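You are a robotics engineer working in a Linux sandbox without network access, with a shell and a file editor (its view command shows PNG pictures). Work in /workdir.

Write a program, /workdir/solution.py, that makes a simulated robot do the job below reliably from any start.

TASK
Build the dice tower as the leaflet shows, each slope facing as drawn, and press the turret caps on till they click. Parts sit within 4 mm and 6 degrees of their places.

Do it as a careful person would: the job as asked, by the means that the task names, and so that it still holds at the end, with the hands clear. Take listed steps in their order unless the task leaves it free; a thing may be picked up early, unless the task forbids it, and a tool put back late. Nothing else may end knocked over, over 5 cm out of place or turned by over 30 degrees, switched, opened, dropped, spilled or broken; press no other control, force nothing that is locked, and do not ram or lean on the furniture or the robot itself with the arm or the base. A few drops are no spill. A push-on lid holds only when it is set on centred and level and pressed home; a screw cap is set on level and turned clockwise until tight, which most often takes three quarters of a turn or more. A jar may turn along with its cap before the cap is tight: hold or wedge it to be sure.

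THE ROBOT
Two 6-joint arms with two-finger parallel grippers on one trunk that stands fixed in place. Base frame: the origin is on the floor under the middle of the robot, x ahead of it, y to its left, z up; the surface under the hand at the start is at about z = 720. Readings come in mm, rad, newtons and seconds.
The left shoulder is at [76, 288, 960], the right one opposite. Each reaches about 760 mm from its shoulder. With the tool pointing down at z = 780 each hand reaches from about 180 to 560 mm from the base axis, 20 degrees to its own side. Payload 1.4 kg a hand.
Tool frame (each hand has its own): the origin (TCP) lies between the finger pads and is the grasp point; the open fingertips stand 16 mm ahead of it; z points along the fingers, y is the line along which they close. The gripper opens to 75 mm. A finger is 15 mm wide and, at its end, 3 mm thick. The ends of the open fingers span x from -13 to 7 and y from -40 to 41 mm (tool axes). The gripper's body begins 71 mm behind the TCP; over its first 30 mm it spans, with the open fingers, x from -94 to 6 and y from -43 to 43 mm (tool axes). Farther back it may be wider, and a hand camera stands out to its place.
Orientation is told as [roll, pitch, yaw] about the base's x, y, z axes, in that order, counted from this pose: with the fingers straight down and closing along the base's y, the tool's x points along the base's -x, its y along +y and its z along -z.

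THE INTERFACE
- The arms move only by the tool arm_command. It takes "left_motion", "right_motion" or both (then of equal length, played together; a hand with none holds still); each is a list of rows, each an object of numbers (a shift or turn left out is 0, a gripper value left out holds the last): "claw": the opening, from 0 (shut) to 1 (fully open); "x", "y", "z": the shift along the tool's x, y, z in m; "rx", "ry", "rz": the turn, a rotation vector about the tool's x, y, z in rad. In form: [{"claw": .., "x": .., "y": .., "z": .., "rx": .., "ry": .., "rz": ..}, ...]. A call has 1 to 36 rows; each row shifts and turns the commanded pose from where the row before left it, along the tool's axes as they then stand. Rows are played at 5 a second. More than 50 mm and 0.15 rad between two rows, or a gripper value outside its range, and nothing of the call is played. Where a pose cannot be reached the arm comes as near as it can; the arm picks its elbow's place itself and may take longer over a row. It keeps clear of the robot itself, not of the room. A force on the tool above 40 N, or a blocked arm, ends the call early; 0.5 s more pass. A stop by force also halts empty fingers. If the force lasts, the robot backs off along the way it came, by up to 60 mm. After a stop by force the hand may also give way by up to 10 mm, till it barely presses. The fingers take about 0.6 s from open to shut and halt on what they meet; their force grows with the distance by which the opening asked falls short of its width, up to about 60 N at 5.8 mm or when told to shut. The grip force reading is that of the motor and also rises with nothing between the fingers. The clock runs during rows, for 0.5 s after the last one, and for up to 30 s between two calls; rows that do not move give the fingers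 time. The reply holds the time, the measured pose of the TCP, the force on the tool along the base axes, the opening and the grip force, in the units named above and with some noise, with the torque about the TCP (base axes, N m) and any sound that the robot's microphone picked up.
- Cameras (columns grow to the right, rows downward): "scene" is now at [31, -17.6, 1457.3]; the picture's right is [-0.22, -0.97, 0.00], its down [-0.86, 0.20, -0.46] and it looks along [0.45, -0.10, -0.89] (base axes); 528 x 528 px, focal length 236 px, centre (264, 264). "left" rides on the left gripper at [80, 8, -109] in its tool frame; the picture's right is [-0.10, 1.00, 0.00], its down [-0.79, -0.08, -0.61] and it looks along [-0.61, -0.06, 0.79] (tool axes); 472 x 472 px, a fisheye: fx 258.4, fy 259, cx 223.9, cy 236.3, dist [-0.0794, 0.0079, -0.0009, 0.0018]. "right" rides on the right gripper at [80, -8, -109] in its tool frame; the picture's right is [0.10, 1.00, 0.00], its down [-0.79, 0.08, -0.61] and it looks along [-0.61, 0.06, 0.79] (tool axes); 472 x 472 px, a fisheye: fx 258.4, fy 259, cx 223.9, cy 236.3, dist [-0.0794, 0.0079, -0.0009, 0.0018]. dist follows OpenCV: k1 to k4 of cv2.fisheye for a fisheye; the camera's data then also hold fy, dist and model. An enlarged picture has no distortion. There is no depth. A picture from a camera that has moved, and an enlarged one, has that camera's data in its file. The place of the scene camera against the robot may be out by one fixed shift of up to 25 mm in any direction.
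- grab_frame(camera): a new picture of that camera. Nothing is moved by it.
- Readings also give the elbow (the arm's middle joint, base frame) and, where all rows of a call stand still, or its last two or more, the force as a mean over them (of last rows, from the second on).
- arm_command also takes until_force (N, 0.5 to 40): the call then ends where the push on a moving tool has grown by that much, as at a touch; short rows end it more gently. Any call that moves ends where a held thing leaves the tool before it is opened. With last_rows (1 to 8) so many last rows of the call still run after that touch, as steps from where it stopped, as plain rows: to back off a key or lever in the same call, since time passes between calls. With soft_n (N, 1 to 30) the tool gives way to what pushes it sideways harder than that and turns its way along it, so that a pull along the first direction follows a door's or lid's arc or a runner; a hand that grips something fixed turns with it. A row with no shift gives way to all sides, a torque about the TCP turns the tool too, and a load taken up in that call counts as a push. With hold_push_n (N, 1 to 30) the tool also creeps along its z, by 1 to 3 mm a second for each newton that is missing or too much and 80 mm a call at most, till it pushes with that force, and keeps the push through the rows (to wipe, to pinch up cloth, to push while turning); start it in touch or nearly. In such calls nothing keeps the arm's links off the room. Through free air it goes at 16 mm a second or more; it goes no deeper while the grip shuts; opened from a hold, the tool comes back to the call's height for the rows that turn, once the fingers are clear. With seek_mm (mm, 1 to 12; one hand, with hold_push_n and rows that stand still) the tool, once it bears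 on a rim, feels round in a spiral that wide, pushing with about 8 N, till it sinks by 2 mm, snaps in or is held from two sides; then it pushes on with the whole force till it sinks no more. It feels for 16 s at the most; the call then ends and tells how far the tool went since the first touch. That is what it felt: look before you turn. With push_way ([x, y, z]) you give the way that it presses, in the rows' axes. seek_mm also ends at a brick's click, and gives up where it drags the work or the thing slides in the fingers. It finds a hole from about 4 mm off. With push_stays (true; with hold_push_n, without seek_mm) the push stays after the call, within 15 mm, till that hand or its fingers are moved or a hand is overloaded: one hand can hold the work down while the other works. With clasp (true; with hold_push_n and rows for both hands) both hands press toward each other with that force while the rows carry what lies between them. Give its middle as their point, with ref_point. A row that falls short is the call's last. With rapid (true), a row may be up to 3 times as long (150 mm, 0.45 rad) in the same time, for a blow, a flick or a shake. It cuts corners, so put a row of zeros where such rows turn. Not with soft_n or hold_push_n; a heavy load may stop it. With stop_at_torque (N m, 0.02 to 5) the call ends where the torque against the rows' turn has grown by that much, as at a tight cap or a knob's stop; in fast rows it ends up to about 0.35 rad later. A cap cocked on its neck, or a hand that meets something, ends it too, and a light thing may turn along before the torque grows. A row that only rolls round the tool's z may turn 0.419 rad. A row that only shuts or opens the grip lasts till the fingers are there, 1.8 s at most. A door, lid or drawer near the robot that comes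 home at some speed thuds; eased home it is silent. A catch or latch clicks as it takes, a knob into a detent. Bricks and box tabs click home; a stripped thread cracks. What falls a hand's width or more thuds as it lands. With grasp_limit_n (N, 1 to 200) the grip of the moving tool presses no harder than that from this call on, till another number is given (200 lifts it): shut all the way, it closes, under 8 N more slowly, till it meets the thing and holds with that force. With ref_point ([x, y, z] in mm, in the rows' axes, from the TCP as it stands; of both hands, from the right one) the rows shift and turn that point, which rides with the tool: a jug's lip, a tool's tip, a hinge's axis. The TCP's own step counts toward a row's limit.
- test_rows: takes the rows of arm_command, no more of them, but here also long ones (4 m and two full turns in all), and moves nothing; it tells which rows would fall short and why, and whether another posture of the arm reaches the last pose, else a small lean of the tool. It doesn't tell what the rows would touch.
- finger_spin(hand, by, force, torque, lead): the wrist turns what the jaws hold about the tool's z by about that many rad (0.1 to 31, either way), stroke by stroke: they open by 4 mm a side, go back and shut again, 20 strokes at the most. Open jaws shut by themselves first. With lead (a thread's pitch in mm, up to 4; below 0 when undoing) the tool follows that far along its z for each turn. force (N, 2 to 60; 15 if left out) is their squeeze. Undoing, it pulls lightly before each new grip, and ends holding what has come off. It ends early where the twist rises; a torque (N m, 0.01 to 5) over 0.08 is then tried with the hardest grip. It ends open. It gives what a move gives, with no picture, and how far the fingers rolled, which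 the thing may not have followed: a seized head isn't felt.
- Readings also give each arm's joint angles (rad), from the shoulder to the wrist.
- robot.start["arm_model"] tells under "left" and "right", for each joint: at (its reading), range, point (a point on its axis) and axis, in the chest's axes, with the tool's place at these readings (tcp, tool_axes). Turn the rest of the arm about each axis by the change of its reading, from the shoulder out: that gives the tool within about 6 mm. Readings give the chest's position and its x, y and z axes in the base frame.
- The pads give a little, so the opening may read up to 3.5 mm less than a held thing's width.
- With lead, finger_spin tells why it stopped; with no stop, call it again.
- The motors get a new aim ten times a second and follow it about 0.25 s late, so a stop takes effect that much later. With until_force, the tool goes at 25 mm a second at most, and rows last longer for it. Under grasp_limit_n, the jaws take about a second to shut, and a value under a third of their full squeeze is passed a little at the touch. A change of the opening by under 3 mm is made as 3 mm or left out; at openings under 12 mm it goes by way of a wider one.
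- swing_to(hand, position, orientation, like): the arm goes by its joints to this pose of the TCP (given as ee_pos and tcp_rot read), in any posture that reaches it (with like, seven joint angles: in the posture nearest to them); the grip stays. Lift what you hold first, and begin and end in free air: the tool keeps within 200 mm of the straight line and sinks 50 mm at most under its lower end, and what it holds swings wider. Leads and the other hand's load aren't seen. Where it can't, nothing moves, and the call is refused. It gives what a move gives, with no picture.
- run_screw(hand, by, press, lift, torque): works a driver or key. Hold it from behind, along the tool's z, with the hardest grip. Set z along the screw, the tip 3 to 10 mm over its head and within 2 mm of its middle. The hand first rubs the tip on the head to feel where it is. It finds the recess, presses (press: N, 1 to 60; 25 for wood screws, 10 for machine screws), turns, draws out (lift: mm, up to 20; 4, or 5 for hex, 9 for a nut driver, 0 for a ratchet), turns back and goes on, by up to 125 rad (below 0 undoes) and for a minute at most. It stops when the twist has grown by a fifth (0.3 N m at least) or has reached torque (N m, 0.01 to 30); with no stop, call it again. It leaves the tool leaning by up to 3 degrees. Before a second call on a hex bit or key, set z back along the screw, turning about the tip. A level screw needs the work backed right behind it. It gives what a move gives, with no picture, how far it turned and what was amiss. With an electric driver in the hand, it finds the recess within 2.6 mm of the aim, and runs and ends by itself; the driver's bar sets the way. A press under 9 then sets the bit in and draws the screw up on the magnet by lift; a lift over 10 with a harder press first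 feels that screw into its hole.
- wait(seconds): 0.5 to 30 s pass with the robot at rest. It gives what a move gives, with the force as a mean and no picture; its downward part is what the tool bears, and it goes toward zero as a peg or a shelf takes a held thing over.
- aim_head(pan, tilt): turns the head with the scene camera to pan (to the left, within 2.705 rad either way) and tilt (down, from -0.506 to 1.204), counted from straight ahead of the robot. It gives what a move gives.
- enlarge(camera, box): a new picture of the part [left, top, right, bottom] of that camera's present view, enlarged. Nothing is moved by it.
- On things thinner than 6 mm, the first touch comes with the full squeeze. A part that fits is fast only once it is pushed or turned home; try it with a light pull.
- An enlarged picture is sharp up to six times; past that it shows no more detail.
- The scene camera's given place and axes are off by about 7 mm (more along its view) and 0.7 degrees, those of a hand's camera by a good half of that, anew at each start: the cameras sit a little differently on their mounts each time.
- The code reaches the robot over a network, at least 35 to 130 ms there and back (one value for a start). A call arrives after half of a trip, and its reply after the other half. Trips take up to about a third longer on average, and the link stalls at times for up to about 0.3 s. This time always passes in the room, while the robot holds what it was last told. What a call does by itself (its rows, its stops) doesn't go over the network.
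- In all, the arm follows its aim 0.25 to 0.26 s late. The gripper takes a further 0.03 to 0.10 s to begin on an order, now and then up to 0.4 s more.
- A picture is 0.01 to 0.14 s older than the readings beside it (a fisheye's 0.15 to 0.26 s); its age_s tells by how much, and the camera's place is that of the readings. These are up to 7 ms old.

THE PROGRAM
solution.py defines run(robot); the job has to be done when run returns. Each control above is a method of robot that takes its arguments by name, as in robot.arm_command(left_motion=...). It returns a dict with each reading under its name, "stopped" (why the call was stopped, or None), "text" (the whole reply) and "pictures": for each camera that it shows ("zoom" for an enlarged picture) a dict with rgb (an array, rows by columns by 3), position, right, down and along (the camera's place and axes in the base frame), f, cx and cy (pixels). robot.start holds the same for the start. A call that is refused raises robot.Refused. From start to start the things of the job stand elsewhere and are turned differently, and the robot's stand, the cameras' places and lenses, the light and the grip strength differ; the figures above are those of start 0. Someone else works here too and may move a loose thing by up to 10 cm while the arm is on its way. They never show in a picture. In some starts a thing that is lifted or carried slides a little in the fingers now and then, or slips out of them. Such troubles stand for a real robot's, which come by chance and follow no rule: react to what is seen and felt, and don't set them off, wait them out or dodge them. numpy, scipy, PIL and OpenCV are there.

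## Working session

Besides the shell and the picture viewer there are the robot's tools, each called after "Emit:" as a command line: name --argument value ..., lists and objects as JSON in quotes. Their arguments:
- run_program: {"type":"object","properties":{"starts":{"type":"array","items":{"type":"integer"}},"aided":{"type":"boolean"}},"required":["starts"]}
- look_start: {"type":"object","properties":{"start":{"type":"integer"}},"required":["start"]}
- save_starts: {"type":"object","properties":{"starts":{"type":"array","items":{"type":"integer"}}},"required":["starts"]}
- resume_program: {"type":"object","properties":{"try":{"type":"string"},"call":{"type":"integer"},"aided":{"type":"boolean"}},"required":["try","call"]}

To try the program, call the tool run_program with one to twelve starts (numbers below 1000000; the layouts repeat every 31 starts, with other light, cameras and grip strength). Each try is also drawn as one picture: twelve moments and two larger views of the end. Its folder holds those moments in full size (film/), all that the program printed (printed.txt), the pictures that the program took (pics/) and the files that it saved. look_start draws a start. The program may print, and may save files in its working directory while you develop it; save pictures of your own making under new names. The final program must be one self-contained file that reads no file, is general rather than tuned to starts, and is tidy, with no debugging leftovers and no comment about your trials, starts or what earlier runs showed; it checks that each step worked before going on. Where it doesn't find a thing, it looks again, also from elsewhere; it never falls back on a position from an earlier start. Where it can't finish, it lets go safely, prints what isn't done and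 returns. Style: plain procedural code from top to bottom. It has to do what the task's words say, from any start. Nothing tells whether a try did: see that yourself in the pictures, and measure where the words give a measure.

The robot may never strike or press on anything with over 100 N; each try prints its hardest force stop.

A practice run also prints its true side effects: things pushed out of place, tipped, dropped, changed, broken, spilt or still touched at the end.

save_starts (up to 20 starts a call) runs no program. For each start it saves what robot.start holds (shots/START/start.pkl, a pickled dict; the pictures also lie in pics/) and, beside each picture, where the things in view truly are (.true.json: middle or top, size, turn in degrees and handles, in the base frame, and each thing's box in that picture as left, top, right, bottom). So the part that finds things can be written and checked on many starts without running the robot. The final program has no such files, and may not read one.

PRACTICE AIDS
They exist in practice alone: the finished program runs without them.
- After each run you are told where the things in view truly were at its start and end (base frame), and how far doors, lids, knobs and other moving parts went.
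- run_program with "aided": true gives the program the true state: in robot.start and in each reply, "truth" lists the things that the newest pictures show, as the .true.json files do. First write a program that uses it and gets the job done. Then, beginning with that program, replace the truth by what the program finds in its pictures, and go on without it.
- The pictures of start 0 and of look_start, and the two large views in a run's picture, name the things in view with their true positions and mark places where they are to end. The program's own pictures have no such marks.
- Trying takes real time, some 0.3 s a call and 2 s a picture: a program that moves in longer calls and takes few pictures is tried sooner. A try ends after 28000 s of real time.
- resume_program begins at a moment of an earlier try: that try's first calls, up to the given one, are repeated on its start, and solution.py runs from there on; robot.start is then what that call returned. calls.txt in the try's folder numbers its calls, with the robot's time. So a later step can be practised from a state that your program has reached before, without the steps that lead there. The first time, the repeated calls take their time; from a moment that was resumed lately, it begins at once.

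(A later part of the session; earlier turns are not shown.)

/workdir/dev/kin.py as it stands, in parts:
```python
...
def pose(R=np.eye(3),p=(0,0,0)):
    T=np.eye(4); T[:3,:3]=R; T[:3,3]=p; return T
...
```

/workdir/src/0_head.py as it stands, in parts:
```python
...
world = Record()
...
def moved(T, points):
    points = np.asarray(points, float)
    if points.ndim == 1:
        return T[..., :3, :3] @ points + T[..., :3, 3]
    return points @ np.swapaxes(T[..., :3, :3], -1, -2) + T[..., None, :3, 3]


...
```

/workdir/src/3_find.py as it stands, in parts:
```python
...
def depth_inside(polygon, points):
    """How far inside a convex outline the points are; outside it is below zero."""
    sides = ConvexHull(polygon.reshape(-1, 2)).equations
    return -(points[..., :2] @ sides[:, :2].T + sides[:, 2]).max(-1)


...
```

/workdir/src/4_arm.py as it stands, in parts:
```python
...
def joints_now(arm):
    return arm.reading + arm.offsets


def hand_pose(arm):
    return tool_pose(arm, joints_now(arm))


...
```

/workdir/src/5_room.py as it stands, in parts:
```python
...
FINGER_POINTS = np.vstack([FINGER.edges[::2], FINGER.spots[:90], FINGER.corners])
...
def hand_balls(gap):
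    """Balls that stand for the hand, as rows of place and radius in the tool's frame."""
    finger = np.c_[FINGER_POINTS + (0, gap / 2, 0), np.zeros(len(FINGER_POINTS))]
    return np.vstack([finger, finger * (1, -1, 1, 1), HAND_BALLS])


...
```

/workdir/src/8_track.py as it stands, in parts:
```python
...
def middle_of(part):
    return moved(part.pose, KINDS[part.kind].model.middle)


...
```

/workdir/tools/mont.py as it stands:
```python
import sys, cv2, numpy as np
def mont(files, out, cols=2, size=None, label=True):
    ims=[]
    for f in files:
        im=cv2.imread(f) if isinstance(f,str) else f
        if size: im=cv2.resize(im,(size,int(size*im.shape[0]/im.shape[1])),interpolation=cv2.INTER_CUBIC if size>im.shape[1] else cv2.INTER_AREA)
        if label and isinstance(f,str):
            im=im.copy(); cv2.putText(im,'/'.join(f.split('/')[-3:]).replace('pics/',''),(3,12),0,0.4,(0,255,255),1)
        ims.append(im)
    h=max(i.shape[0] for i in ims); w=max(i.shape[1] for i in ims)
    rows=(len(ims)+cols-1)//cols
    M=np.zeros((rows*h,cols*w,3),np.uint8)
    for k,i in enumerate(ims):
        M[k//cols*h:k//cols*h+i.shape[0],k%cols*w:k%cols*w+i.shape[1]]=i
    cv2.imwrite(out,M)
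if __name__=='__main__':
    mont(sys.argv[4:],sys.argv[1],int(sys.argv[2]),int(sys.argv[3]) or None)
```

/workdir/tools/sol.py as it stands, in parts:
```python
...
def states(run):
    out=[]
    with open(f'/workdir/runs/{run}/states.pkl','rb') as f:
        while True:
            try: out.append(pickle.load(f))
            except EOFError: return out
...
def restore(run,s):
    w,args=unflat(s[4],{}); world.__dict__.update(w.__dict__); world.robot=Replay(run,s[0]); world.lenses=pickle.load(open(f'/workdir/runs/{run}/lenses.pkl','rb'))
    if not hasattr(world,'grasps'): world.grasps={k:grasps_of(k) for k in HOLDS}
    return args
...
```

```bash
cd /workdir && cat src/5_room.py && cat tools/tail.py && cat tools/ed.py && cat tools/sol.py && cat tools/build.py && cat tools/show
```

```text
# ---------------------------------------------------------------- keeping clear

MARGIN = 28.0
LEVERS = np.array([500, 500, 420, 300, 240, 140])
FINGER = KINDS["finger_b"].model
FINGER_POINTS = np.vstack([FINGER.edges[::2], FINGER.spots[:90], FINGER.corners])
HAND_BALLS = np.array([(x, y, -86, 17) for x in np.linspace(-83, -7, 6) for y in np.linspace(-33, 33, 5)]
                      + [(-44, 0, z, 37) for z in range(-125, -200, -24)]
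                      + [(x, 0, -137, 17) for x in (0, 22, 44, 66)] + [(92, y, -125, 20) for y in (-9, 9)], float)
WRIST_BALLS = np.array([(-58, 0, 0, 44), (-82, 0, 0, 44), (-25, 0, -50, 36)], float)
FOREARM_BALLS = np.array([(0, 0, z, 48) for z in range(-250, 1, 50)], float)
HAND_OUTLINE = np.array([(x, 0, z, 1.0) for x, z in ((5.6, 16), (-5.3, 16), (-16.6, 4), (-74, -51), (-99, -68), (106, -111))])


def finger_things(pose, gap):
    return [new_thing(kind, pose @ shift(0, side * gap / 2)) for kind, side in (("finger_a", -1), ("finger_b", 1))]


def arm_things(arm, joints=None):
    frames = arm_frames(arm, joints_now(arm) if joints is None else joints)
    return finger_things(frames[6], arm.gap) + [new_thing("hand", frames[6]), new_thing("wrist", frames[4])] + [
        new_thing("limb", frames[k] @ shift(0, 0, -250)) for k in (2, 3)]


def obstacles(arm):
    return [thing for thing in world.things if thing is not arm.held] + arm_things(other(arm))


def hand_balls(gap):
    """Balls that stand for the hand, as rows of place and radius in the tool's frame."""
    finger = np.c_[FINGER_POINTS + (0, gap / 2, 0), np.zeros(len(FINGER_POINTS))]
    return np.vstack([finger, finger * (1, -1, 1, 1), HAND_BALLS])


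def distances(points, things, limit):
    """How far the points are from the nearest of the things, up to a limit."""
    least = np.full(points.shape[:-1], float(limit))
    for thing in things:
        shape, berth = KINDS[thing.kind].model, KINDS[thing.kind].berth
        middle = moved(thing.pose, shape.middle)
        close = np.einsum("...i,...i->...", points - middle, points - middle) < (shape.radius + berth + limit) ** 2
        if close.any():
            least[close] = np.minimum(least[close], box_distances(points[close], thing.pose, shape.boxes) - berth)
    return least


def clearance(arm, joints, gap, things, carried=None, floor=True):
    """For each row of joint angles, how far the arm and what it carries stay from the things and the table."""
    frames, balls = arm_frames(arm, joints), hand_balls(gap)
    if carried is not None:
        shape = KINDS[carried.kind].model
        outside = moved(arm.grip, np.vstack([shape.spots[:120], shape.edges[::len(shape.edges) // 100 + 1]]))
        balls = np.vstack([balls, np.c_[outside, np.zeros(len(outside))]])
    groups = (frames[6], balls), (frames[4], WRIST_BALLS), (frames[3], FOREARM_BALLS)
    points = np.concatenate([moved(frame, some[:, :3]) for frame, some in groups], -2)
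    radii = np.concatenate([some[:, 3] for _, some in groups])
    room = points[..., 2] - ground(points, 6) + (1.5 if floor else 50)
    for some, limit in ((radii == 0, MARGIN + 5), (radii > 0, 110)):
        room[:, some] = np.minimum(room[:, some], distances(points[:, some], things, limit))
    camera = moved(inverse(frames[1]) @ frames[6], HAND_BALLS[-2:, :3])
    from_upper_arm = length(camera - camera.clip(0, LINKS[1][:3, 3])).min(-1) - 62
    return np.minimum((room - radii).min(-1), from_upper_arm)


def span(a, b):
    return length((a - b) * LEVERS)


def route(arm, goal):
    """Joint angles to go through, so that the arm comes to the goal by a short way with room to spare."""
    start, things = joints_now(arm), obstacles(arm)
    at_ends = clearance(arm, np.array([start, goal]), arm.gap, things, arm.held) - 2

    def free(a, b):
        steps = np.linspace(a, b, int(span(a, b) / 18) + 2)
        wanted = np.minimum(np.minimum(at_ends[0] + 0.1 * span(steps, start), at_ends[1] + 0.1 * span(steps, goal)), MARGIN)
        return all((clearance(arm, steps[k::4], arm.gap, things, arm.held) >= wanted[k::4]).all()
                   for k in (2, 0, 1, 3) if k < len(steps))

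    if free(start, goal):
        return [goal]
    trees, ways = [[(0.0, [start])], [(0.0, [goal])]], []
    for attempt in range(600):
        if len(ways) * attempt > 200:
            break
        share = np.clip(world.dice.uniform(-0.3, 1.3), 0, 1)
        via = start + share * (goal - start) + (world.dice.normal(size=6) * 30 - (0, 45, 20, 0, 0, 0)) * (1.5 + attempt / 40) / LEVERS
        via = np.clip(via, LOWEST + arm.offsets + 0.03, HIGHEST + arm.offsets - 0.03)
        if clearance(arm, via[None], arm.gap, things, arm.held)[0] < min(MARGIN, at_ends.min() + 5):
            continue
        reached = []
        for tree in trees:
            ranked = sorted(tree, key=lambda node: 0.6 * node[0] + span(node[1][-1], via))[:3]
            for cost, path in ranked:
                if free(path[-1], via):
                    tree.append((cost + span(path[-1], via) + 60, path + [via]))
                    reached.append(tree[-1])
                    break
        if len(reached) == 2:
            ways.append((reached[0][0] + reached[1][0], reached[0][1][1:-1] + reached[1][1][::-1]))
    if not ways:
        raise Trouble(f"no free way for the {arm.name} arm")
    return min(ways, key=lambda way: way[0])[1]


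def travel(arm, goal):
    stops = [joints_now(arm), *route(arm, goal)]
    follow(arm, np.vstack([swing(arm, a, b) for a, b in zip(stops, stops[1:])]))


def travel_to(arm, pose):
    """Travels to a pose of the tool, or to one close by."""
    goal = joints_near(arm, pose, joints_now(arm))
    if length(to_step(inverse(pose) @ tool_pose(arm, goal)) * (1, 1, 1, 60, 60, 60)) > 12:
        raise Trouble(f"the {arm.name} arm cannot reach so far")
    travel(arm, goal)


def park(arm):
    """Takes the arm out to its own side, where it hides nothing from the head."""
    rest = np.array([0.9 * arm.side, 0.3, 1.4, 1.3, 0, 0])
    if span(joints_now(arm), rest) > 60:
        travel(arm, rest)


def viewpoints(arm, point, nearest, farthest, things, room):
    """Joint angles that bring the point before the hand's camera with room around the arm, and the camera's places."""
    count, dice = 1200, world.dice
    toward = np.arctan2(*(point - arm.root[:3, 3])[1::-1])
    sight = turn(Z, toward + dice.uniform(-1.3, 1.3, count)) @ turn(Y, dice.uniform(-1.35, -0.1, count)) @ DOWN
    eyes = point - dice.uniform(nearest, farthest, (count, 1)) * sight[:, :3, 2]
    poses = sight @ turn(Z, dice.uniform(-0.8, 0.8, count)) @ turn(Y, 0.25)
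    poses[:, :3, 3] = eyes - poses[:, :3, :3] @ arm.mount[:3, 3]
    joints = joints_for(arm, poses)
    i = np.flatnonzero(leeway(arm, joints) > 0.12)[:220]
    i = i[clearance(arm, joints[i], arm.gap, things) > min(room, MARGIN)]
    i = i[(distances(moved(poses[i], HAND_BALLS[:, :3]), things, room + 40) - HAND_BALLS[:, 3]).min(-1) > room]
    return joints[i], eyes[i]


def share_in_sight(eyes, points, things):
    """For each eye, the share of the points that none of the things hide."""
    pairs = np.repeat(eyes, len(points), 0), np.tile(points, (len(eyes), 1))
    clear = np.ones(len(pairs[0]), bool)
    for thing in things:
        clear[clear] = ~hidden(KINDS[thing.kind].model.solids, *(moved(inverse(thing.pose), ends[clear]) for ends in pairs))
    return clear.reshape(len(eyes), len(points)).mean(1)
import pickle, time, traceback, os
OPT = dict(m.split('=') for m in MODE if '=' in m)
D = Record(n=0, t=0.0, depth=0, trace=open('trace.txt', 'w', buffering=1), states={}, last=None, t0=time.time(), readings=[])
def say(*a): D.trace.write('%4d %6.1f %s%s\n' % (D.n, D.t, ' ' * D.depth, ' '.join(str(x) for x in a)))
def fmt(v, k=1): return '[' + ' '.join('%.*f' % (k, x) for x in np.ravel(v)) + ']'
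class Logged:
    def __init__(self, robot): self.robot = robot; self.start = robot.start; self.Refused = robot.Refused
    def __getattr__(self, name):
        def call(**kw):
            r = getattr(self.robot, name)(**kw); D.n += 1
            if 'time' in r:
                D.t = r['time']; D.last = r
                D.readings.append((D.n, name, {k: v for k, v in r.items() if k not in ('pictures', 'text', 'truth')}, [a.aim for a in getattr(world, 'arms', [])]))
                odd = {k: v for k, v in r.items() if not k.startswith(('left', 'right', 'chest', 'head', 'time', 'text', 'pictures', 'truth', 'stops')) and v is not None}
                odd.update({i: l for i, l in enumerate(r['text'].split('\n')) if not l.startswith(('left_', 'right_', 'chest', 'head', 'time')) and 'joints allow' not in l and 'so far' not in l and l.strip() and l not in getattr(D, 'told', ())})
                D.told = getattr(D, 'told', set()) | {l for l in odd.values() if isinstance(l, str) and not any(w in l for w in ('click', 'thud', 'sound', 'stop'))}
                if odd: say('!!', str(odd)[:200])
            if r.get('truth'): D.truth = r['truth']; D.readings.append((D.n, 'truth', D.truth, None))
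            return r
        return call
def state(*extra):
    return pickle.dumps((D.n, {k: v for k, v in world.__dict__.items() if k not in ('robot', 'lenses', 'grasps')}, extra))
def flat(x):
    if isinstance(x, Record): return ('R', {k: flat(v) for k, v in x.__dict__.items()}, id(x))
    if isinstance(x, (list, tuple)): return ('L' if isinstance(x, list) else 'T', [flat(v) for v in x])
    return ('V', x)
def unflat(x, seen):
    if x[0] == 'R':
        if x[2] not in seen: seen[x[2]] = Record(); seen[x[2]].__dict__.update({k: unflat(v, seen) for k, v in x[1].items()})
        return seen[x[2]]
    if x[0] in 'LT': return (list if x[0] == 'L' else tuple)(unflat(v, seen) for v in x[1])
    return x[1]
def snap(name, args):
    w = Record(**{k: v for k, v in world.__dict__.items() if k not in ('robot', 'lenses', 'grasps')})
    with open('states.pkl', 'ab') as f: pickle.dump((D.n, D.t, name, getattr(D, 'step', -1), flat([w, list(args)])), f)
def brief(x):
    if isinstance(x, Record):
        if hasattr(x, 'side'): return x.name
        if hasattr(x, 'failures'): return '%s@%s' % (x.kind, fmt([*x.pose[:3, 3], np.degrees(heading(x.pose)), np.degrees(np.arccos(min(x.pose[2, 2], 1)))], 0))
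        if hasattr(x, 'entries'): return 'step%d' % [i for i, s in enumerate(STEPS) if s.kind == x.kind and np.allclose(s.seat, x.seat)][0]
        if hasattr(x, 'aside'): return 'place%s' % fmt([*x.pose[:3, 3], np.degrees(heading(x.pose))], 0)
        if hasattr(x, 'width'): return 'grasp%s' % fmt([*moved(x.pose, (0, 0, PAD)), x.width], 0)
        return ''
    if isinstance(x, np.ndarray) and x.shape == (4, 4): return 'T%s' % fmt([*x[:3, 3], np.degrees(np.arccos(np.clip(-x[2, 2], -1, 1)))], 0)
    if isinstance(x, (float, np.floating)): return '%.2f' % x
    if isinstance(x, (bool, np.bool_, int, str)): return str(x)
    if isinstance(x, tuple): return ' '.join(brief(v) for v in x)
    return ''
def hook(name, before=True, after=None, keep=False):
    inner = globals()[name]
    def outer(*a, **k):
        if name == 'do_step': D.step = STEPS.index(open_steps()[0])
        if keep: snap(name, a)
        if before: say(name, brief(a), D.step if name == 'do_step' else '')
        D.depth += 1; t0 = time.process_time(); n0 = D.n; p0 = [x.pose.copy() for x in a if hasattr(x, 'failures')]
        try: r = inner(*a, **k)
        except (Trouble, Replan, ValueError) as e:
            if not hasattr(e, 'told'): e.told = True; say('RAISE', name, repr(e), traceback.format_exc() if isinstance(e, ValueError) else '')
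            raise
        finally: D.depth -= 1
        told = after and after(r, a, Record(cpu=time.process_time() - t0, calls=D.n - n0, p0=p0))
        if told not in (None, ''): say('=', name, told)
        return r
    globals()[name] = outer
def change(a, b): s = to_step(inverse(a) @ b); return fmt(b[:3, 3] - a[:3, 3]) + fmt(np.degrees(a[:3, :3] @ s[3:]))
for name in ('take', 'set_down', 'build_in', 'survey', 'back_off', 'hunt', 'look_closely', 'put_back', 'check_seat', 'find_tower', 'let_go', 'post_watch', 'hover_at', 'first_survey'): hook(name, keep=name in ('survey', 'post_watch', 'hunt', 'look_closely', 'drag', 'check_seat'))
hook('do_step', keep=True)
hook('plan_hop', False, lambda r, a, i: 'None ' + brief(a[0]) if r is None else brief(r) + ' q' + fmt(joints_for(r[0], r[2]), 2) + fmt(joints_for(r[0], r[4]), 2) + ' cpu %.1f' % i.cpu, True)
hook('line_up', False, lambda r, a, i: '%.2f in %d' % (r, i.calls))
hook('lower_to', True, lambda r, a, i: '%s h %.1f' % (r, height_over(a[1], a[0].held)))
hook('push_on', False, lambda r, a, i: fmt(a[1]) + ' z %.1f F' % hand_pose(a[0])[2, 3] + fmt(D.last[a[0].name + '_contact_force']) + (' h %.1f' % height_over(open_steps()[0], a[0].held) if a[0].held else ''))
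hook('enter', False, lambda r, a, i: '%s h %.1f' % (r, height_over(a[1], a[0].held)))
_jiggle = jiggle
def jiggle(arm, step, down, aside):
    c = KINDS[step.kind].model.corners; h = height_over(step, arm.held); _jiggle(arm, step, down, aside)
    say('= jiggle', down, aside, 'h %.1f -> %.1f top %.1f' % (h, height_over(step, arm.held), height_over(step, arm.held, c[c[:, 2] == 0])), 'off', fmt((inverse(entry_pose(step, arm.held, 0)) @ arm.held.pose)[:2, 3]))
hook('set_fingers', False, lambda r, a, i: '%.1f -> %.1f' % (a[1], a[0].gap))
hook('route', False, lambda r, a, i: '%s %d cpu %.1f' % (a[0].name, len(r), i.cpu))
hook('sight_base', False, lambda r, a, i: bool(r))
hook('calibrate_arms', False, lambda r, a, i: ' '.join(fmt(x.offsets * 1e3, 0) for x in world.arms))
hook('search_table', False, lambda r, a, i: ' '.join(brief(t) for t in loose_parts()) + ' cpu %.1f' % i.cpu)
_identify, _fit, _follow = identify, fit, follow
def identify(*a, **k):
    r = _identify(*a, **k); D.q = getattr(D, 'q', [])[-1:] + [r[1]]; return r
def fit(views, bodies, *a, **k):
    _fit(views, bodies, *a, **k); D.fit = ' '.join('%.0f/%d' % (b.agree * 100, b.count) for b in bodies)
def follow(arm, path, *a, **k):
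    r = _follow(arm, path, *a, **k)
    if OPT.get('moves'): say('.', arm.name, len(path), 'miss', fmt(hand_pose(arm)[:3, 3] - tool_pose(arm, np.array(path[-1]))[:3, 3]), fmt((joints_now(arm) - path[-1]) * 1e3, 0))
    return r
NAMES = {'dice tower base':'base','dice ramp':'ramp','dice chute':'chute','corner post':'post','wall panel':'wall','window panel':'window','gate panel':'gate','tower crown':'crown','end fence':'fence','turret cap':'cap'}
def vs_truth(part):
    c = [np.array(t['centre']) for t in getattr(D, 'truth', []) if NAMES.get(t.get('name')) == part.kind and 'centre' in t]
    return ' vs truth ' + fmt(min((middle_of(part) - x for x in c), key=length)) if c else ''
hook('look_at_part', False, lambda r, a, i: '%s q %.2f %s tilt %.1f' % (r, D.q[-1], change(i.p0[0], a[1].pose), np.degrees(np.arccos(min(a[1].pose[2, 2], 1)))) + vs_truth(a[1]), True)
hook('find_in_fingers', False, lambda r, a, i: '%s q %.2f grip %s' % (r, D.q[-1], fmt(to_step(a[0].grip) * (1, 1, 1, 57.3, 57.3, 57.3))) + vs_truth(a[0].held), True)
hook('note_if_seated', False, lambda r, a, i: '%s %s' % (r, D.fit) if r or D.depth > 1 else '')
hook('look_at_work', False, lambda r, a, i: '%s d %s in base %s cpu %.1f' % (D.fit, change(i.p0[0], a[1].pose), fmt(to_step(inverse(the_base().pose) @ a[1].pose) * (1, 1, 1, 57.3, 57.3, 57.3)), i.cpu) + vs_truth(a[1]), True)
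_run, _open_steps, _persist, _set_up, _get_bearings = run, open_steps, persist, set_up, get_bearings
D.order = eval('list(%s)' % OPT.get('steps', 'range(17)'))
def open_steps():
    left = _open_steps(); return [STEPS[k] for k in D.order if STEPS[k] in left]
def persist():
    try: _persist()
    except Trouble as e:
        if not OPT.get('skip') or open_steps()[0].kind not in ('fence', 'cap', *PANELS): raise
        print('skipping', e); D.order.remove(STEPS.index(open_steps()[0]))
        for arm in world.arms: withdraw(arm)
def resumed(robot):
    folder, n = OPT['resume'].split(':'); folder = '/workdir/runs/' + folder
    world.lenses = pickle.load(open(folder + '/lenses.pkl', 'rb')); world.grasps = {kind: grasps_of(kind) for kind in HOLDS}; world.robot = robot
    with open(folder + '/states.pkl', 'rb') as f:
        while True:
            s = pickle.load(f)
            if s[0] == int(n) and s[2] == 'do_step': break
    world.__dict__.update(unflat(s[4], {})[0].__dict__); D.n, D.t = s[0], s[1]
    for part in built_in(): part.step = min(STEPS, key=lambda k: (k.kind != part.kind, length(k.seat[:3, 3] - part.seat[:3, 3])))
def set_up(robot):
    (resumed if 'resume' in OPT else _set_up)(robot); pickle.dump(world.lenses, open('lenses.pkl', 'wb'))
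def get_bearings():
    if 'resume' not in OPT: _get_bearings()
#EXTRA
def run(robot):
    try: _run(Logged(robot))
    except Exception: print(traceback.format_exc()[-700:]); say(traceback.format_exc())
    finally:
        pickle.dump(D.readings, open('readings.pkl', 'wb')); print('calls', D.n, 'sim', D.t, 'real %.0f cpu %.0f' % (time.time() - D.t0, time.process_time()))
def sub(f,a,b,n=1):
    import glob
    f=glob.glob('/workdir/src/%s*.py'%f)[0] if len(f)<3 else f
    s=open(f).read(); assert s.count(a)>=1,(f,a); assert n==0 or s.count(a)==n,(f,a,s.count(a)); open(f,'w').write(s.replace(a,b))
def func(f,name,new):
    import glob,re
    f=glob.glob('/workdir/src/%s*.py'%f)[0]; s=open(f).read()
    m=re.search(r'^def %s\(.*?(?=^\S|\Z)'%name,s,re.S|re.M); m=re.search(r'^def %s\(.*?(?=\n\n\n|\n\Z)'%name,s,re.S|re.M); assert m,name
    s=s[:m.start()]+new.strip('\n')+s[m.end():] if new.strip() else s[:m.start()]+s[m.end()+3:]
    open(f,'w').write(s)
import os; os.environ['OPENBLAS_NUM_THREADS']='1'
import glob,pickle,time,sys,json
for _f in sorted(glob.glob('/workdir/src/[0-9]*.py')): exec(compile(open(_f).read(),_f,'exec'))
from mont import mont
np.set_printoptions(linewidth=200,suppress=True,precision=2)
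def load(run): return {e['n']:e for e in pickle.load(open(f'/workdir/runs/{run}/log.pkl','rb'))}
def pic(e): return list(e['r']['pictures'].values())[0]
def draw(v,bodies,screens=(),scale=1,crop=None,im=None):
    if im is None: im=cv2.resize(np.ascontiguousarray(v.rgb[:,:,::-1]),None,fx=scale,fy=scale,interpolation=cv2.INTER_CUBIC)
    U=[]
    for b in bodies:
        i=seen_edges(v,b,[*bodies,*screens])
        if not len(i): continue
        u,n,_,_=trace(v,b,i); d,s=nearest_edge(v,u,n,2); U.append(u)
        for p,dd,ss in zip((u+.5)*scale-.5,d,s):
            cv2.circle(im,(int(round(p[0]*8)),int(round(p[1]*8))),5,(0,255,0) if abs(dd)<0.9 and ss>0.03 else (255,0,255),-1,cv2.LINE_AA,3)
    if crop and U:
        U=np.vstack(U)*scale; lo=np.maximum(U.min(0)-crop,0).astype(int); hi=(U.max(0)+crop).astype(int); im=im[lo[1]:hi[1],lo[0]:hi[0]]
    return im
NAMES={'dice tower base':'base','dice ramp':'ramp','dice chute':'chute','corner post':'post','wall panel':'wall','window panel':'window','gate panel':'gate','tower crown':'crown','end fence':'fence','turret cap':'cap'}
def true_pose(t):
    k=NAMES[t['name']]; return k,shift(*t['centre'])@turn(Z,np.radians(t['yaw']))@shift(*-KINDS[k].model.middle)
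def mosaic(L):
    T=[pic(e) for e in L.values() if e['tag']=='tile']; lo=np.min([(-t['cx'],-t['cy']) for t in T],0); hi=np.max([(528-t['cx'],528-t['cy']) for t in T],0)
    im=np.zeros((int(hi[1]-lo[1])+1,int(hi[0]-lo[0])+1,3),np.uint8)
    for t in T:
        M=np.array([[1,0,-t['cx']-lo[0]],[0,1,-t['cy']-lo[1]]]); cv2.warpAffine(t['rgb'],M,im.shape[1::-1],im,cv2.INTER_CUBIC,cv2.BORDER_TRANSPARENT)
    return {**T[0],'rgb':im,'cx':-lo[0],'cy':-lo[1]}
def load_world(st):
    d=pickle.load(open(f'/workdir/shots/world{st}.pkl','rb')); world.__dict__.update(d); world.things=[new_thing(t.kind,t.pose) for t in d['things']]+[new_thing(k,shift(0,0,720)) for k in ('mast','trunk')]
    world.arms=[new_arm('left',1),new_arm('right',-1)]; world.dice=np.random.default_rng(0); world.mirages=[]; world.clicks=0
    for a in world.arms: a.reading=np.array([0.9*a.side,0.3,1.4,1.3,0,0]); a.mount=shift(80,8*a.side,-109)
    if not hasattr(world,'grasps'): world.grasps={k:grasps_of(k) for k in HOLDS}
def unflat(x, seen):
    if x[0] == 'R':
        if x[2] not in seen: seen[x[2]] = Record(); seen[x[2]].__dict__.update({k: unflat(v, seen) for k, v in x[1].items()})
        return seen[x[2]]
    if x[0] in 'LT': return (list if x[0] == 'L' else tuple)(unflat(v, seen) for v in x[1])
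    return x[1]
def states(run):
    out=[]
    with open(f'/workdir/runs/{run}/states.pkl','rb') as f:
        while True:
            try: out.append(pickle.load(f))
            except EOFError: return out
class Replay:
    def __init__(s,run,n): s.run=run; s.n=n
    def enlarge(s,**k):
        s.n+=1; return {'pictures':{'zoom':saved_pic(s.run,s.n)}}
def saved_pic(run,n):
    calls=[int(l.split()[0]) for l in open(f'/workdir/runs/{run}/calls.txt') if 'enlarge' in l]
    files=sorted(glob.glob(f'/workdir/runs/{run}/pics/*_zoom.png'),key=lambda f:int(os.path.basename(f).split('_')[0]))
    p=files[calls.index(n)-len(calls)][:-4]; c=json.load(open(p+'.json')); c['rgb']=cv2.imread(p+'.png')[:,:,::-1].copy(); return c
def restore(run,s):
    w,args=unflat(s[4],{}); world.__dict__.update(w.__dict__); world.robot=Replay(run,s[0]); world.lenses=pickle.load(open(f'/workdir/runs/{run}/lenses.pkl','rb'))
    if not hasattr(world,'grasps'): world.grasps={k:grasps_of(k) for k in HOLDS}
    return args
def state_at(run,n,name): return [s for s in states(run) if s[0]==n and s[2]==name][-1]
import builtins
LAST=Record(fit=None)
_fit0=fit
def fit(views,bodies,screens=(),*a,**k):
    _fit0(views,bodies,screens,*a,**k); LAST.fit=(views,bodies,screens); LAST.all=getattr(LAST,'all',[])[-30:]+[LAST.fit]
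def overlays(f=None,scale=1.5):
    views,bodies,screens=f or LAST.fit; return [draw(v,bodies,screens,scale) for v in views]
import glob,sys
def source(): return ''.join(open(f).read() for f in sorted(glob.glob('/workdir/src/[0-9]*.py')))
if __name__=='__main__':
    s=source()
    if len(sys.argv)>1: s+='\n\nMODE=%r\n'%sys.argv[1:]+open('/workdir/tools/tail.py').read().replace('#EXTRA',''.join(open('/workdir/tools/%s.py'%a[6:]).read() for a in sys.argv if a.startswith('extra=')))
    open('/workdir/solution.py','w').write(s); print(s.count('\n'),'lines')
#!/bin/bash
# show RUN a b [width]
awk -v a=$2 -v b=$3 '$1>=a && $1<=b' /workdir/runs/$1/trace.txt | grep -v '^ *[0-9]* *[0-9.]* *\. ' | grep -v "joints allow" | grep -v "stops so far" | grep -v "= route" | sed 's/  */ /g; s/ cpu [0-9.]*//' | cut -c1-${4:-200}
```

```bash
cd /workdir && cat src/0_head.py && grep -n "def ground" -A14 src/*.py && grep -n "def map_table" -A48 src/*.py && ls runs/022* | head -30
```

```text
"""Builds the dice tower of the leaflet.

Every part is found by fitting its edge model to the pictures. The base is set down where both
arms reach it well. Each part is then taken, lined up over its place under the eyes of both hand
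cameras, lowered and checked. Lengths are in mm, angles in rad, and poses are 4 x 4 matrices.
"""
from itertools import product

import cv2
import numpy as np
from scipy.optimize import least_squares
from scipy.spatial import ConvexHull
from scipy.spatial.transform import Rotation

TABLE = 720.0
BOARD = 8.0
X, Y, Z = 0, 1, 2
UP = np.array([0.0, 0.0, 1.0])
SIGNS = (-1, 1)


class Record:
    """A plain set of named values."""

    def __init__(self, **values):
        self.__dict__.update(values)


class Trouble(Exception):
    """A step did not work as it should."""


class Replan(Exception):
    """A part lies otherwise than the plan assumed."""


world = Record()


# ---------------------------------------------------------------- poses

def shift(x=0.0, y=0.0, z=0.0):
    T = np.eye(4)
    T[:3, 3] = x, y, z
    return T


def turn(axis, angle):
    """A turn about one axis; an array of angles gives an array of poses."""
    T = np.tile(np.eye(4), np.shape(angle) + (1, 1))
    i, j = (axis + 1) % 3, (axis + 2) % 3
    T[..., i, i] = T[..., j, j] = np.cos(angle)
    T[..., j, i] = np.sin(angle)
    T[..., i, j] = -np.sin(angle)
    return T


def inverse(T):
    out = T.copy()
    out[..., :3, :3] = np.swapaxes(T[..., :3, :3], -1, -2)
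    out[..., :3, 3] = -np.einsum("...ij,...j->...i", out[..., :3, :3], T[..., :3, 3])
    return out


def moved(T, points):
    points = np.asarray(points, float)
    if points.ndim == 1:
        return T[..., :3, :3] @ points + T[..., :3, 3]
    return points @ np.swapaxes(T[..., :3, :3], -1, -2) + T[..., None, :3, 3]


def lifted(pose, height):
    return shift(0, 0, height) @ pose


def from_step(step):
    """The pose of six numbers: a shift and a rotation vector."""
    T = shift(*step[:3])
    T[:3, :3] = Rotation.from_rotvec(step[3:]).as_matrix()
    return T


def to_step(T):
    return np.r_[T[:3, 3], Rotation.from_matrix(T[:3, :3]).as_rotvec()]


def length(v):
    return np.linalg.norm(v, axis=-1)


def unit(v):
    return v / (length(v)[..., None] + 1e-12)


def heading(T):
    return np.arctan2(T[1, 0], T[0, 0])


def spins(count, axis=Z):
    return turn(axis, np.arange(count) * 2 * np.pi / count)
src/3_find.py:102:def ground(points, inset=0):
src/3_find.py-103-    """The height of the table or board under the points, with the boards taken as smaller by an inset."""
src/3_find.py-104-    on_board = np.zeros(np.shape(points)[:-1], bool)
src/3_find.py-105-    for board in world.boards:
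src/3_find.py-106-        on_board |= depth_inside(board, points) > inset
src/3_find.py-107-    return TABLE + BOARD * on_board
src/3_find.py-108-
src/3_find.py-109-
src/3_find.py-110-def resting(kind, rest):
src/3_find.py-111-    """The pose of a part that rests in this way with its middle over the origin. A rest's height leaves a gap under it."""
src/3_find.py-112-    shape = KINDS[kind].model
src/3_find.py-113-    x, y, _ = moved(rest, shape.middle)
src/3_find.py-114-    return shift(-x, -y, rest[2, 3] - moved(rest, shape.corners)[:, 2].min()) @ rest
src/3_find.py-115-
src/3_find.py-116-
src/3_find.py:54:def map_table(view):
src/3_find.py-55-    """Notes the outlines of the table and of the boards on it, and where the leaflet stands."""
src/3_find.py-56-    grid = np.stack(np.meshgrid(np.arange(170, 900, 4), np.arange(-700, 700, 4), [TABLE + 4], indexing="ij"), -1)[:, :, 0]
src/3_find.py-57-    u = np.round(pixels(view, moved(inverse(chained(view.chain)), grid))).astype(int).clip(0, view.size - 1)
src/3_find.py-58-    bright = view.rgb[u[..., 1], u[..., 0]].mean(-1)
src/3_find.py-59-    grey, wooden = (likeness(view, grid, PAINT_NUMBER[name]) for name in ("table", "board"))
src/3_find.py-60-    bright /= np.median(bright[grey > 0.3])
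src/3_find.py-61-
src/3_find.py-62-    def patches(mask, least):
src/3_find.py-63-        mask = cv2.morphologyEx(mask.astype(np.uint8), cv2.MORPH_OPEN, np.ones((3, 3), np.uint8))
src/3_find.py-64-        _, labels, stats, _ = cv2.connectedComponentsWithStats(mask, connectivity=4)
src/3_find.py-65-        return [grid[labels == k][:, :2].astype(np.float32) for k in np.flatnonzero(stats[:, 4] > least) if k]
src/3_find.py-66-
src/3_find.py-67-    world.table = cv2.convexHull(np.vstack(patches((grey > 0.1) & (bright > 0.68) & (bright < 1.4), 800)))
src/3_find.py-68-    world.boards = [moved(rack.pose, list(product((-40, 240), (-120, 120), [0])))[:, :2] for rack in all_of("rack")]
src/3_find.py-69-    if world.boards:
src/3_find.py-70-        wooden_top = (wooden > 0.3) & (depth_inside(world.table, grid) > 0) & (depth_inside(world.boards[0], grid) < -90)
src/3_find.py-71-        world.boards += [cv2.boxPoints(cv2.minAreaRect(patch)) for patch in patches(wooden_top, 800)]
src/3_find.py-72-    paper = patches((bright > 1.4) & (likeness(view, grid, PAINT_NUMBER["paper"]) > 0.1) & (grid[..., 0] > 560), 300)
src/3_find.py-73-    if paper:
src/3_find.py-74-        rim = cv2.convexHull(np.vstack(paper))[:, 0]
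src/3_find.py-75-        sides = np.roll(rim, -1, 0) - rim
src/3_find.py-76-        k = sides[:, 1].argmin()
src/3_find.py-77-        pose = shift(*rim[k], TABLE) @ turn(Z, np.arctan2(sides[k, 0], -sides[k, 1]))
src/3_find.py-78-        local = moved(inverse(pose), np.c_[np.vstack(paper), np.zeros(sum(map(len, paper)))])
src/3_find.py-79-        foot = local[local[:, 0] < 30, 1]
src/3_find.py-80-        pose = pose @ shift(0, (foot.min() + foot.max()) / 2)
src/3_find.py-81-        world.things = [thing for thing in world.things if thing.kind != "leaflet"] + [new_thing("leaflet", pose)]
src/3_find.py-82-
src/3_find.py-83-
src/3_find.py-84-def new_thing(kind, pose):
src/3_find.py-85-    """step and seat: the step that has built a part in, and where it sits on the base; rise: how far it has to be
src/3_find.py-86-    lifted to be free; racked: whether it stands in the rack; sure: whether its pose is known well enough to take it;
src/3_find.py-87-    home: where it was last taken from; failures: the names of the arms that have had trouble with it."""
src/3_find.py-88-    return Record(kind=kind, pose=pose, step=None, seat=None, rise=KINDS[kind].rise, racked=False, sure=True, home=pose,
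src/3_find.py-89-                  failures=[])
src/3_find.py-90-
src/3_find.py-91-
src/3_find.py-92-def all_of(kind):
src/3_find.py-93-    return [thing for thing in world.things if thing.kind == kind]
src/3_find.py-94-
src/3_find.py-95-
src/3_find.py-96-def depth_inside(polygon, points):
src/3_find.py-97-    """How far inside a convex outline the points are; outside it is below zero."""
src/3_find.py-98-    sides = ConvexHull(polygon.reshape(-1, 2)).equations
src/3_find.py-99-    return -(points[..., :2] @ sides[:, :2].T + sides[:, 2]).max(-1)
src/3_find.py-100-
src/3_find.py-101-
src/3_find.py-102-def ground(points, inset=0):
runs/022_start10:
calls.txt
film.png
lenses.pkl
printed.txt
readings.pkl
solution.py
states.pkl
trace.txt

runs/022_start12:
calls.txt
film.png
lenses.pkl
printed.txt
readings.pkl
solution.py
states.pkl
trace.txt

runs/022_start17:
calls.txt
film.png
lenses.pkl
printed.txt
readings.pkl
solution.py
states.pkl
trace.txt
```

```bash
cd /workdir && grep -n "RAISE" runs/022_start50/trace.txt | cut -c1-200 | tail -20
```

```text
824:1041 2085.7   RAISE set_down Trouble('the left arm did not get there (stopped in row 20 (left hand): the held thing left the tool; the commanded pose is now the measured one)') 
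834:1052 2109.0  RAISE do_step Replan() 
896:1134 2278.7  RAISE do_step Replan() 
906:1152 2312.4   RAISE take Trouble('something keeps the hand from the cap') 
917:1164 2331.9  RAISE do_step Replan() 
927:1182 2364.6   RAISE take Trouble('something keeps the hand from the cap') 
938:1194 2384.7  RAISE do_step Replan() 
948:1212 2418.2   RAISE take Trouble('something keeps the hand from the cap') 
959:1224 2437.3  RAISE do_step Replan() 
968:1230 2451.8   RAISE take Trouble('the left arm did not get there (stopped in row 7 (left hand): the force on the tool passed its limit at 40 N (the readings are from after the stop); the commanded
979:1243 2472.9  RAISE do_step Replan() 
989:1261 2505.3   RAISE take Trouble('something keeps the hand from the cap') 
1000:1273 2524.2  RAISE do_step Replan() 
1010:1291 2557.0   RAISE take Trouble('something keeps the hand from the cap') 
1020:1302 2573.4  RAISE do_step Replan() 
1030:1320 2606.2   RAISE take Trouble('something keeps the hand from the cap') 
1040:1331 2623.1  RAISE do_step Replan() 
1050:1349 2655.9   RAISE take Trouble('something keeps the hand from the cap') 
1060:1360 2674.2  RAISE do_step Replan() 
1069:1366 2688.8   RAISE take Trouble('the left arm did not get there (stopped in row 7 (left hand): the force on the tool passed its limit at 40 N (the readings are from after the stop); the commande
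```

```bash
cd /workdir && tools/show 022_start50 1041 1232 220; cat > /tmp/a.py <<'E'
import sys; sys.path.insert(0,'/workdir/tools')
exec(open('/workdir/tools/sol.py').read())
run='022_start50'
S=[s for s in states(run) if s[2]=='look_at_part' and 1134<=s[0]<=1232]
for s in S:
    a=restore(run,s); arm,part=a[0],a[1]
    f=moved(hand_pose(arm),hand_balls(arm.gap)[:2*len(FINGER_POINTS),:3])
    d=np.max([depth_inside(b,f) for b in world.boards],0)
    print(s[0],part.pose[:3,3],part.pose[:3,2],'depth',[float(depth_inside(b,middle_of(part)).round(1)) for b in world.boards],'tcp',hand_pose(arm)[:3,3],hand_pose(arm)[:3,2],'lowest',f[:,2].min().round(1),'max depth under 728',d[f[:,2]<728].max() if (f[:,2]<728).any() else None, joints_now(arm))
print([(t.kind,t.pose[:3,3].round()) for t in world.things if not t.step]); print(world.boards)
E
python3 /tmp/a.py
```

```text
1041 2085.7 RAISE set_down Trouble('the left arm did not get there (stopped in row 20 (left hand): the held thing left the tool; the commanded pose is now the measured one)') 
1041 2085.7 back_off left 
1041 2085.7 back_off right 
1042 2087.3 = set_fingers 66.1 -> 66.3
1042 2087.3 survey 
1049 2095.1 = search_table fence@[409 -420 728 83 0] cap@[348 364 731 107 90] cap@[639 -9 731 -11 90]
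1049 2095.1 do_step 14
1049 2095.1 look_closely cap@[639 -9 731 -11 90] 
1052 2109.0 RAISE do_step Replan() 
1052 2109.0 do_step 14
1052 2109.0 = plan_hop left grasp[-2 0 10 22] T[621 -6 738 50] place[358 149 728 -160] T[363 154 745 40] q[-0.56 1.23 1.07 0.00 -0.29 -0.26][-0.09 1.05 1.56 0.97 0.56 -0.85]
1054 2123.1 take left cap@[637 -9 731 -10 90] grasp[-2 0 10 22] T[621 -6 738 50] 
1055 2124.7 = set_fingers 42.0 -> 41.7
1057 2132.1 = look_at_part True q 0.96 [0.5 3.5 -0.9][-0.3 -1.5 0.3] tilt 91.5
1057 2132.1 = line_up 2.19 in 0
1059 2135.0 = look_at_part True q 0.82 [-0.6 -0.2 -0.8][0.3 1.8 -0.2] tilt 89.7
1061 2138.4 = line_up 0.94 in 2
1062 2139.9 = set_fingers 0.0 -> 20.3
1064 2142.5 = find_in_fingers True q 0.82 grip [-6.5 -0.6 17.2 -0.3 140.5 0.9]
1064 2142.5 set_down left place[358 149 728 -160] T[363 154 745 40] 
1066 2149.9 = find_in_fingers True q 0.78 grip [-6.6 -0.5 17.3 -0.1 140.5 0.3]
1067 2152.2 = line_up 1.11 in 0
1068 2154.4 let_go left 55 
1070 2157.9 = set_fingers 29.8 -> 30.0
1072 2160.1 = look_at_part True q 0.98 [1.5 0.7 1.0][-0.2 0.5 0.0] tilt 0.6
1072 2160.1 do_step 14
1072 2160.1 = plan_hop right grasp[-1 0 13 22] T[361 147 748 20] place[415 -143 887 -13] T[411 -144 907 20] q[0.97 1.14 1.00 0.66 -0.06 -0.16][0.42 0.30 1.76 0.73 0.04 0.12]
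1073 2167.9 take right cap@[362 150 728 -174 0] grasp[-1 0 13 22] T[361 147 748 20] 
1074 2169.5 = set_fingers 42.0 -> 42.1
1077 2182.4 = look_at_part True q 0.96 [3.2 -0.1 2.3][-0.7 0.6 0.0] tilt 1.0
1079 2186.1 = line_up 1.87 in 2
1081 2187.8 = look_at_part True q 0.94 [-0.8 0.5 -0.1][-0.7 0.1 0.0] tilt 1.6
1093 2206.9 = line_up 2.55 in 12
1095 2209.4 = look_at_part True q 0.76 [0.0 0.3 1.0][-1.1 0.4 0.0] tilt 2.8
1102 2220.7 = line_up 0.50 in 7
1103 2222.3 = set_fingers 0.0 -> 20.7
1105 2224.8 = find_in_fingers True q 0.82 grip [4.9 -0.1 21.2 -147.3 -85.4 24.5]
1105 2224.8 build_in right place[415 -143 887 -13] T[411 -144 907 20] 
1107 2231.6 = find_in_fingers True q 0.94 grip [5.1 -0.2 21.5 -145.6 -84.2 26.6]
1107 2231.6 post_watch right step14 
1108 2239.1 hover_at right step14 11 0.55 
1111 2239.1 = look_at_work 91/523 96/92 94/212 96/432 94/484 0/0 100/36 0/0 0/0 78/1972 80/60 91/491 100/4 88/251 90/115 92/154 d [0.7 0.4 -0.2][0.7 -1.6 -0.0] in base [43.7 -42.6 224.5 -1.4 -2.2 150.2]
1112 2243.8 = line_up 0.92 in 0
1115 2243.8 = look_at_work 89/387 98/95 95/215 98/362 95/490 0/0 100/36 0/0 0/0 77/1919 75/57 92/485 100/4 87/251 89/115 91/151 d [-0.1 -0.1 0.0][-0.2 0.3 -0.0] in base [46.8 -44.7 184.6 -0.1 0.2 150.1]
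1117 2249.5 = line_up 0.56 in 2
1120 2249.5 = look_at_work 93/391 97/96 93/214 99/330 96/507 0/0 100/37 0/0 0/0 78/1916 77/53 92/485 100/4 85/253 93/120 92/144 d [-0.1 0.0 0.0][-0.1 0.5 0.0] in base [45.5 -44.1 182.1 0.9 1.0 152.8]
1121 2254.0 = enter True h 4.1
1121 2254.0 lower_to right step14 4 
1121 2254.0 = lower_to True h 4.1
1122 2255.6 = push_on [0.0 0.0 -6.0] z 910.4 F[-1.1 -0.6 3.2] h 1.4
1123 2257.1 = push_on [0.0 0.0 -11.0] z 909.2 F[-0.2 0.5 7.0] h 0.2
1124 2258.7 = push_on [0.0 0.0 -16.0] z 908.3 F[-0.1 -0.1 15.1] h -0.7
1125 2260.2 !! {'heard': 'snap'}
1125 2260.2 = push_on [0.0 0.0 -21.0] z 906.6 F[0.1 0.0 17.8] h -2.5
1125 2260.2 let_go right 65 
1127 2263.6 = set_fingers 30.2 -> 30.8
1128 2265.9 check_seat right cap@[412 -142 884 140 3] step14 
1131 2265.9 = look_at_work 91/576 100/89 92/245 96/303 94/488 0/0 100/37 0/0 0/0 78/1948 76/63 92/493 100/4 88/252 91/120 93/245 d [2.4 -0.1 3.6][0.2 -1.8 0.0] in base [45.0 -44.8 169.1 1.1 1.9 152.8]
1131 2265.9 = note_if_seated True 76/181
1131 2265.9 do_step 15
1131 2265.9 look_closely cap@[348 364 731 107 90] 
1134 2278.7 RAISE do_step Replan() 
1134 2278.7 do_step 15
1134 2278.7 = plan_hop left grasp[-2 0 10 22] T[345 353 739 40] place[366 78 728 176] T[366 86 743 50] q[-0.25 0.92 1.90 0.72 -0.59 0.91][-0.35 0.65 2.18 -0.01 0.83 1.16]
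1134 2278.7 take left cap@[340 368 731 -73 90] grasp[-2 0 10 22] T[345 353 739 40] 
1135 2283.4 = set_fingers 42.0 -> 42.1
1137 2288.9 = look_at_part True q 0.83 [-0.0 -2.7 1.0][-0.5 -0.1 -0.1] tilt 89.5
1138 2290.7 = line_up 1.30 in 1
1140 2293.3 = look_at_part True q 0.78 [0.5 0.3 -1.1][-0.1 -0.0 -0.1] tilt 89.4
1152 2312.4 = line_up 5.24 in 12
1152 2312.4 RAISE take Trouble('something keeps the hand from the cap') 
1152 2312.4 back_off left 
1153 2313.9 = set_fingers 50.1 -> 50.3
1154 2315.7 back_off right 
1155 2317.3 = set_fingers 38.8 -> 38.6
1155 2317.3 survey 
1162 2324.1 = search_table fence@[409 -420 728 83 0] cap@[347 363 733 108 90]
1162 2324.1 do_step 15
1162 2324.1 look_closely cap@[347 363 733 108 90] 
1164 2331.9 RAISE do_step Replan() 
1164 2331.9 do_step 15
1164 2331.9 = plan_hop left grasp[-2 0 10 22] T[344 354 739 40] place[331 -258 720 161] T[326 -252 735 50] q[-0.24 0.92 1.91 0.72 -0.59 0.91][-1.17 1.13 1.32 -0.15 -0.24 -0.21]
1164 2331.9 take left cap@[339 369 731 -73 90] grasp[-2 0 10 22] T[344 354 739 40] 
1165 2336.5 = set_fingers 42.0 -> 42.1
1167 2341.1 = look_at_part True q 0.85 [1.2 -3.2 1.6][-0.2 -0.1 -0.0] tilt 89.8
1168 2343.0 = line_up 0.98 in 1
1170 2345.5 = look_at_part True q 0.73 [0.5 0.2 -1.1][0.4 0.1 -0.5] tilt 90.2
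1182 2364.6 = line_up 7.99 in 12
1182 2364.6 RAISE take Trouble('something keeps the hand from the cap') 
1182 2364.6 back_off left 
1183 2366.2 = set_fingers 50.1 -> 49.9
1184 2367.9 back_off right 
1185 2369.5 = set_fingers 46.6 -> 46.8
1185 2369.5 survey 
1192 2376.3 = search_table fence@[409 -420 728 83 0] cap@[348 364 731 107 90]
1192 2376.3 do_step 15
1192 2376.3 look_closely cap@[348 364 731 107 90] 
1194 2384.7 RAISE do_step Replan() 
1194 2384.7 do_step 15
1194 2384.7 = plan_hop left grasp[-2 0 12 22] T[344 352 739 40] place[341 112 728 96] T[340 120 745 50] q[-0.25 0.92 1.90 0.72 -0.59 0.91][-0.29 0.54 2.45 -0.27 0.79 1.00]
1194 2384.7 take left cap@[340 369 731 -74 90] grasp[-2 0 12 22] T[344 352 739 40] 
1195 2390.0 = set_fingers 42.0 -> 42.1
1197 2394.8 = look_at_part True q 0.82 [0.7 -2.9 1.9][0.0 0.0 0.4] tilt 90.1
1198 2396.6 = line_up 0.49 in 1
1200 2399.2 = look_at_part True q 0.78 [0.6 -0.1 -1.9][-0.5 -0.2 -0.2] tilt 89.5
1212 2418.2 = line_up 7.48 in 12
1212 2418.2 RAISE take Trouble('something keeps the hand from the cap') 
1212 2418.2 back_off left 
1213 2419.6 = set_fingers 49.7 -> 49.5
1214 2421.3 back_off right 
1215 2422.9 = set_fingers 54.8 -> 55.0
1215 2422.9 survey 
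1222 2429.7 = search_table fence@[409 -420 728 83 0] cap@[348 364 730 107 88]
1222 2429.7 do_step 15
1222 2429.7 look_closely cap@[348 364 730 107 88] 
1224 2437.3 RAISE do_step Replan() 
1224 2437.3 do_step 15
1224 2437.3 = plan_hop left grasp[-2 0 10 22] T[341 352 739 40] place[336 -270 720 32] T[331 -263 735 50] q[-0.25 0.91 1.92 0.72 -0.58 0.91][-1.14 1.16 1.25 -0.14 -0.10 -0.09]
1224 2437.3 take left cap@[336 367 731 -73 90] grasp[-2 0 10 22] T[341 352 739 40] 
1225 2441.9 = set_fingers 42.0 -> 41.7
1227 2447.3 = look_at_part True q 0.84 [3.9 -1.5 1.5][-0.1 -0.0 -0.2] tilt 89.9
1228 2449.1 = line_up 1.54 in 1
1229 2451.0 !! {'stopped': 'stopped in row 7 (left hand): the force on the tool passed its limit at 40 N (the readings are from after the stop); the commanded pose is now the measured one', 'stopped in row 7 (left h
1230 2451.8 RAISE take Trouble('the left arm did not get there (stopped in row 7 (left hand): the force on the tool passed its limit at 40 N (the readings are from after the stop); the commanded pose is now the measured 
1230 2451.8 back_off left 
1231 2453.3 = set_fingers 49.7 -> 49.9
1136 [340.28 368.09 731.  ] [ 0.29 -0.96 -0.  ] depth [-683.0, -77.3] tcp [344.34 354.15 793.14] [-0.19  0.62 -0.77] lowest 777.4 max depth under 728 None [-0.24  0.75  1.92  0.87 -0.59  0.91]
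1139 [340.28 365.37 732.01] [ 0.29 -0.96  0.01] depth [-680.3, -74.5] tcp [346.12 350.42 745.12] [-0.18  0.61 -0.77] lowest 729.2 max depth under 728 None [-0.25  0.9   1.9   0.74 -0.58  0.92]
1166 [339.11 368.74 731.  ] [ 0.29 -0.96 -0.  ] depth [-683.5, -78.0] tcp [343.73 355.58 790.76] [-0.19  0.63 -0.75] lowest 775.2 max depth under 728 None [-0.24  0.77  1.92  0.87 -0.6   0.9 ]
1169 [340.29 365.53 732.64] [ 0.29 -0.96  0.  ] depth [-680.5, -74.7] tcp [346.73 351.22 745.71] [-0.19  0.61 -0.77] lowest 729.7 max depth under 728 None [-0.25  0.9   1.89  0.75 -0.58  0.92]
1196 [339.58 368.78 731.  ] [ 0.28 -0.96 -0.  ] depth [-683.6, -78.0] tcp [342.73 353.97 790.16] [-0.19  0.63 -0.76] lowest 774.5 max depth under 728 None [-0.25  0.77  1.92  0.87 -0.6   0.91]
1199 [340.24 365.86 732.87] [ 0.29 -0.96 -0.  ] depth [-680.8, -75.0] tcp [345.83 350.28 747.68] [-0.19  0.62 -0.76] lowest 732.0 max depth under 728 None [-0.25  0.91  1.88  0.78 -0.59  0.89]
1226 [336.34 366.62 731.  ] [ 0.28 -0.96 -0.  ] depth [-681.1, -76.1] tcp [339.72 353.09 789.11] [-0.18  0.63 -0.76] lowest 773.3 max depth under 728 None [-0.25  0.76  1.95  0.84 -0.6   0.9 ]
[('mast', array([  0.,   0., 720.])), ('trunk', array([  0.,   0., 720.])), ('base', array([382., -89., 719.])), ('rack', array([ 340., -454.,  720.])), ('leaflet', array([756., -80., 720.])), ('fence', array([ 409., -420.,  728.])), ('cap', array([336., 367., 731.]))]
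[array([[ 286.07, -568.94],
       [ 313.52, -330.52],
       [ 564.23, -600.97],
       [ 591.68, -362.55]]), array([[302.5 , 272.22],
       [325.23,  10.89],
       [607.27,  35.41],
       [584.54, 296.74]], dtype=float32)]
```

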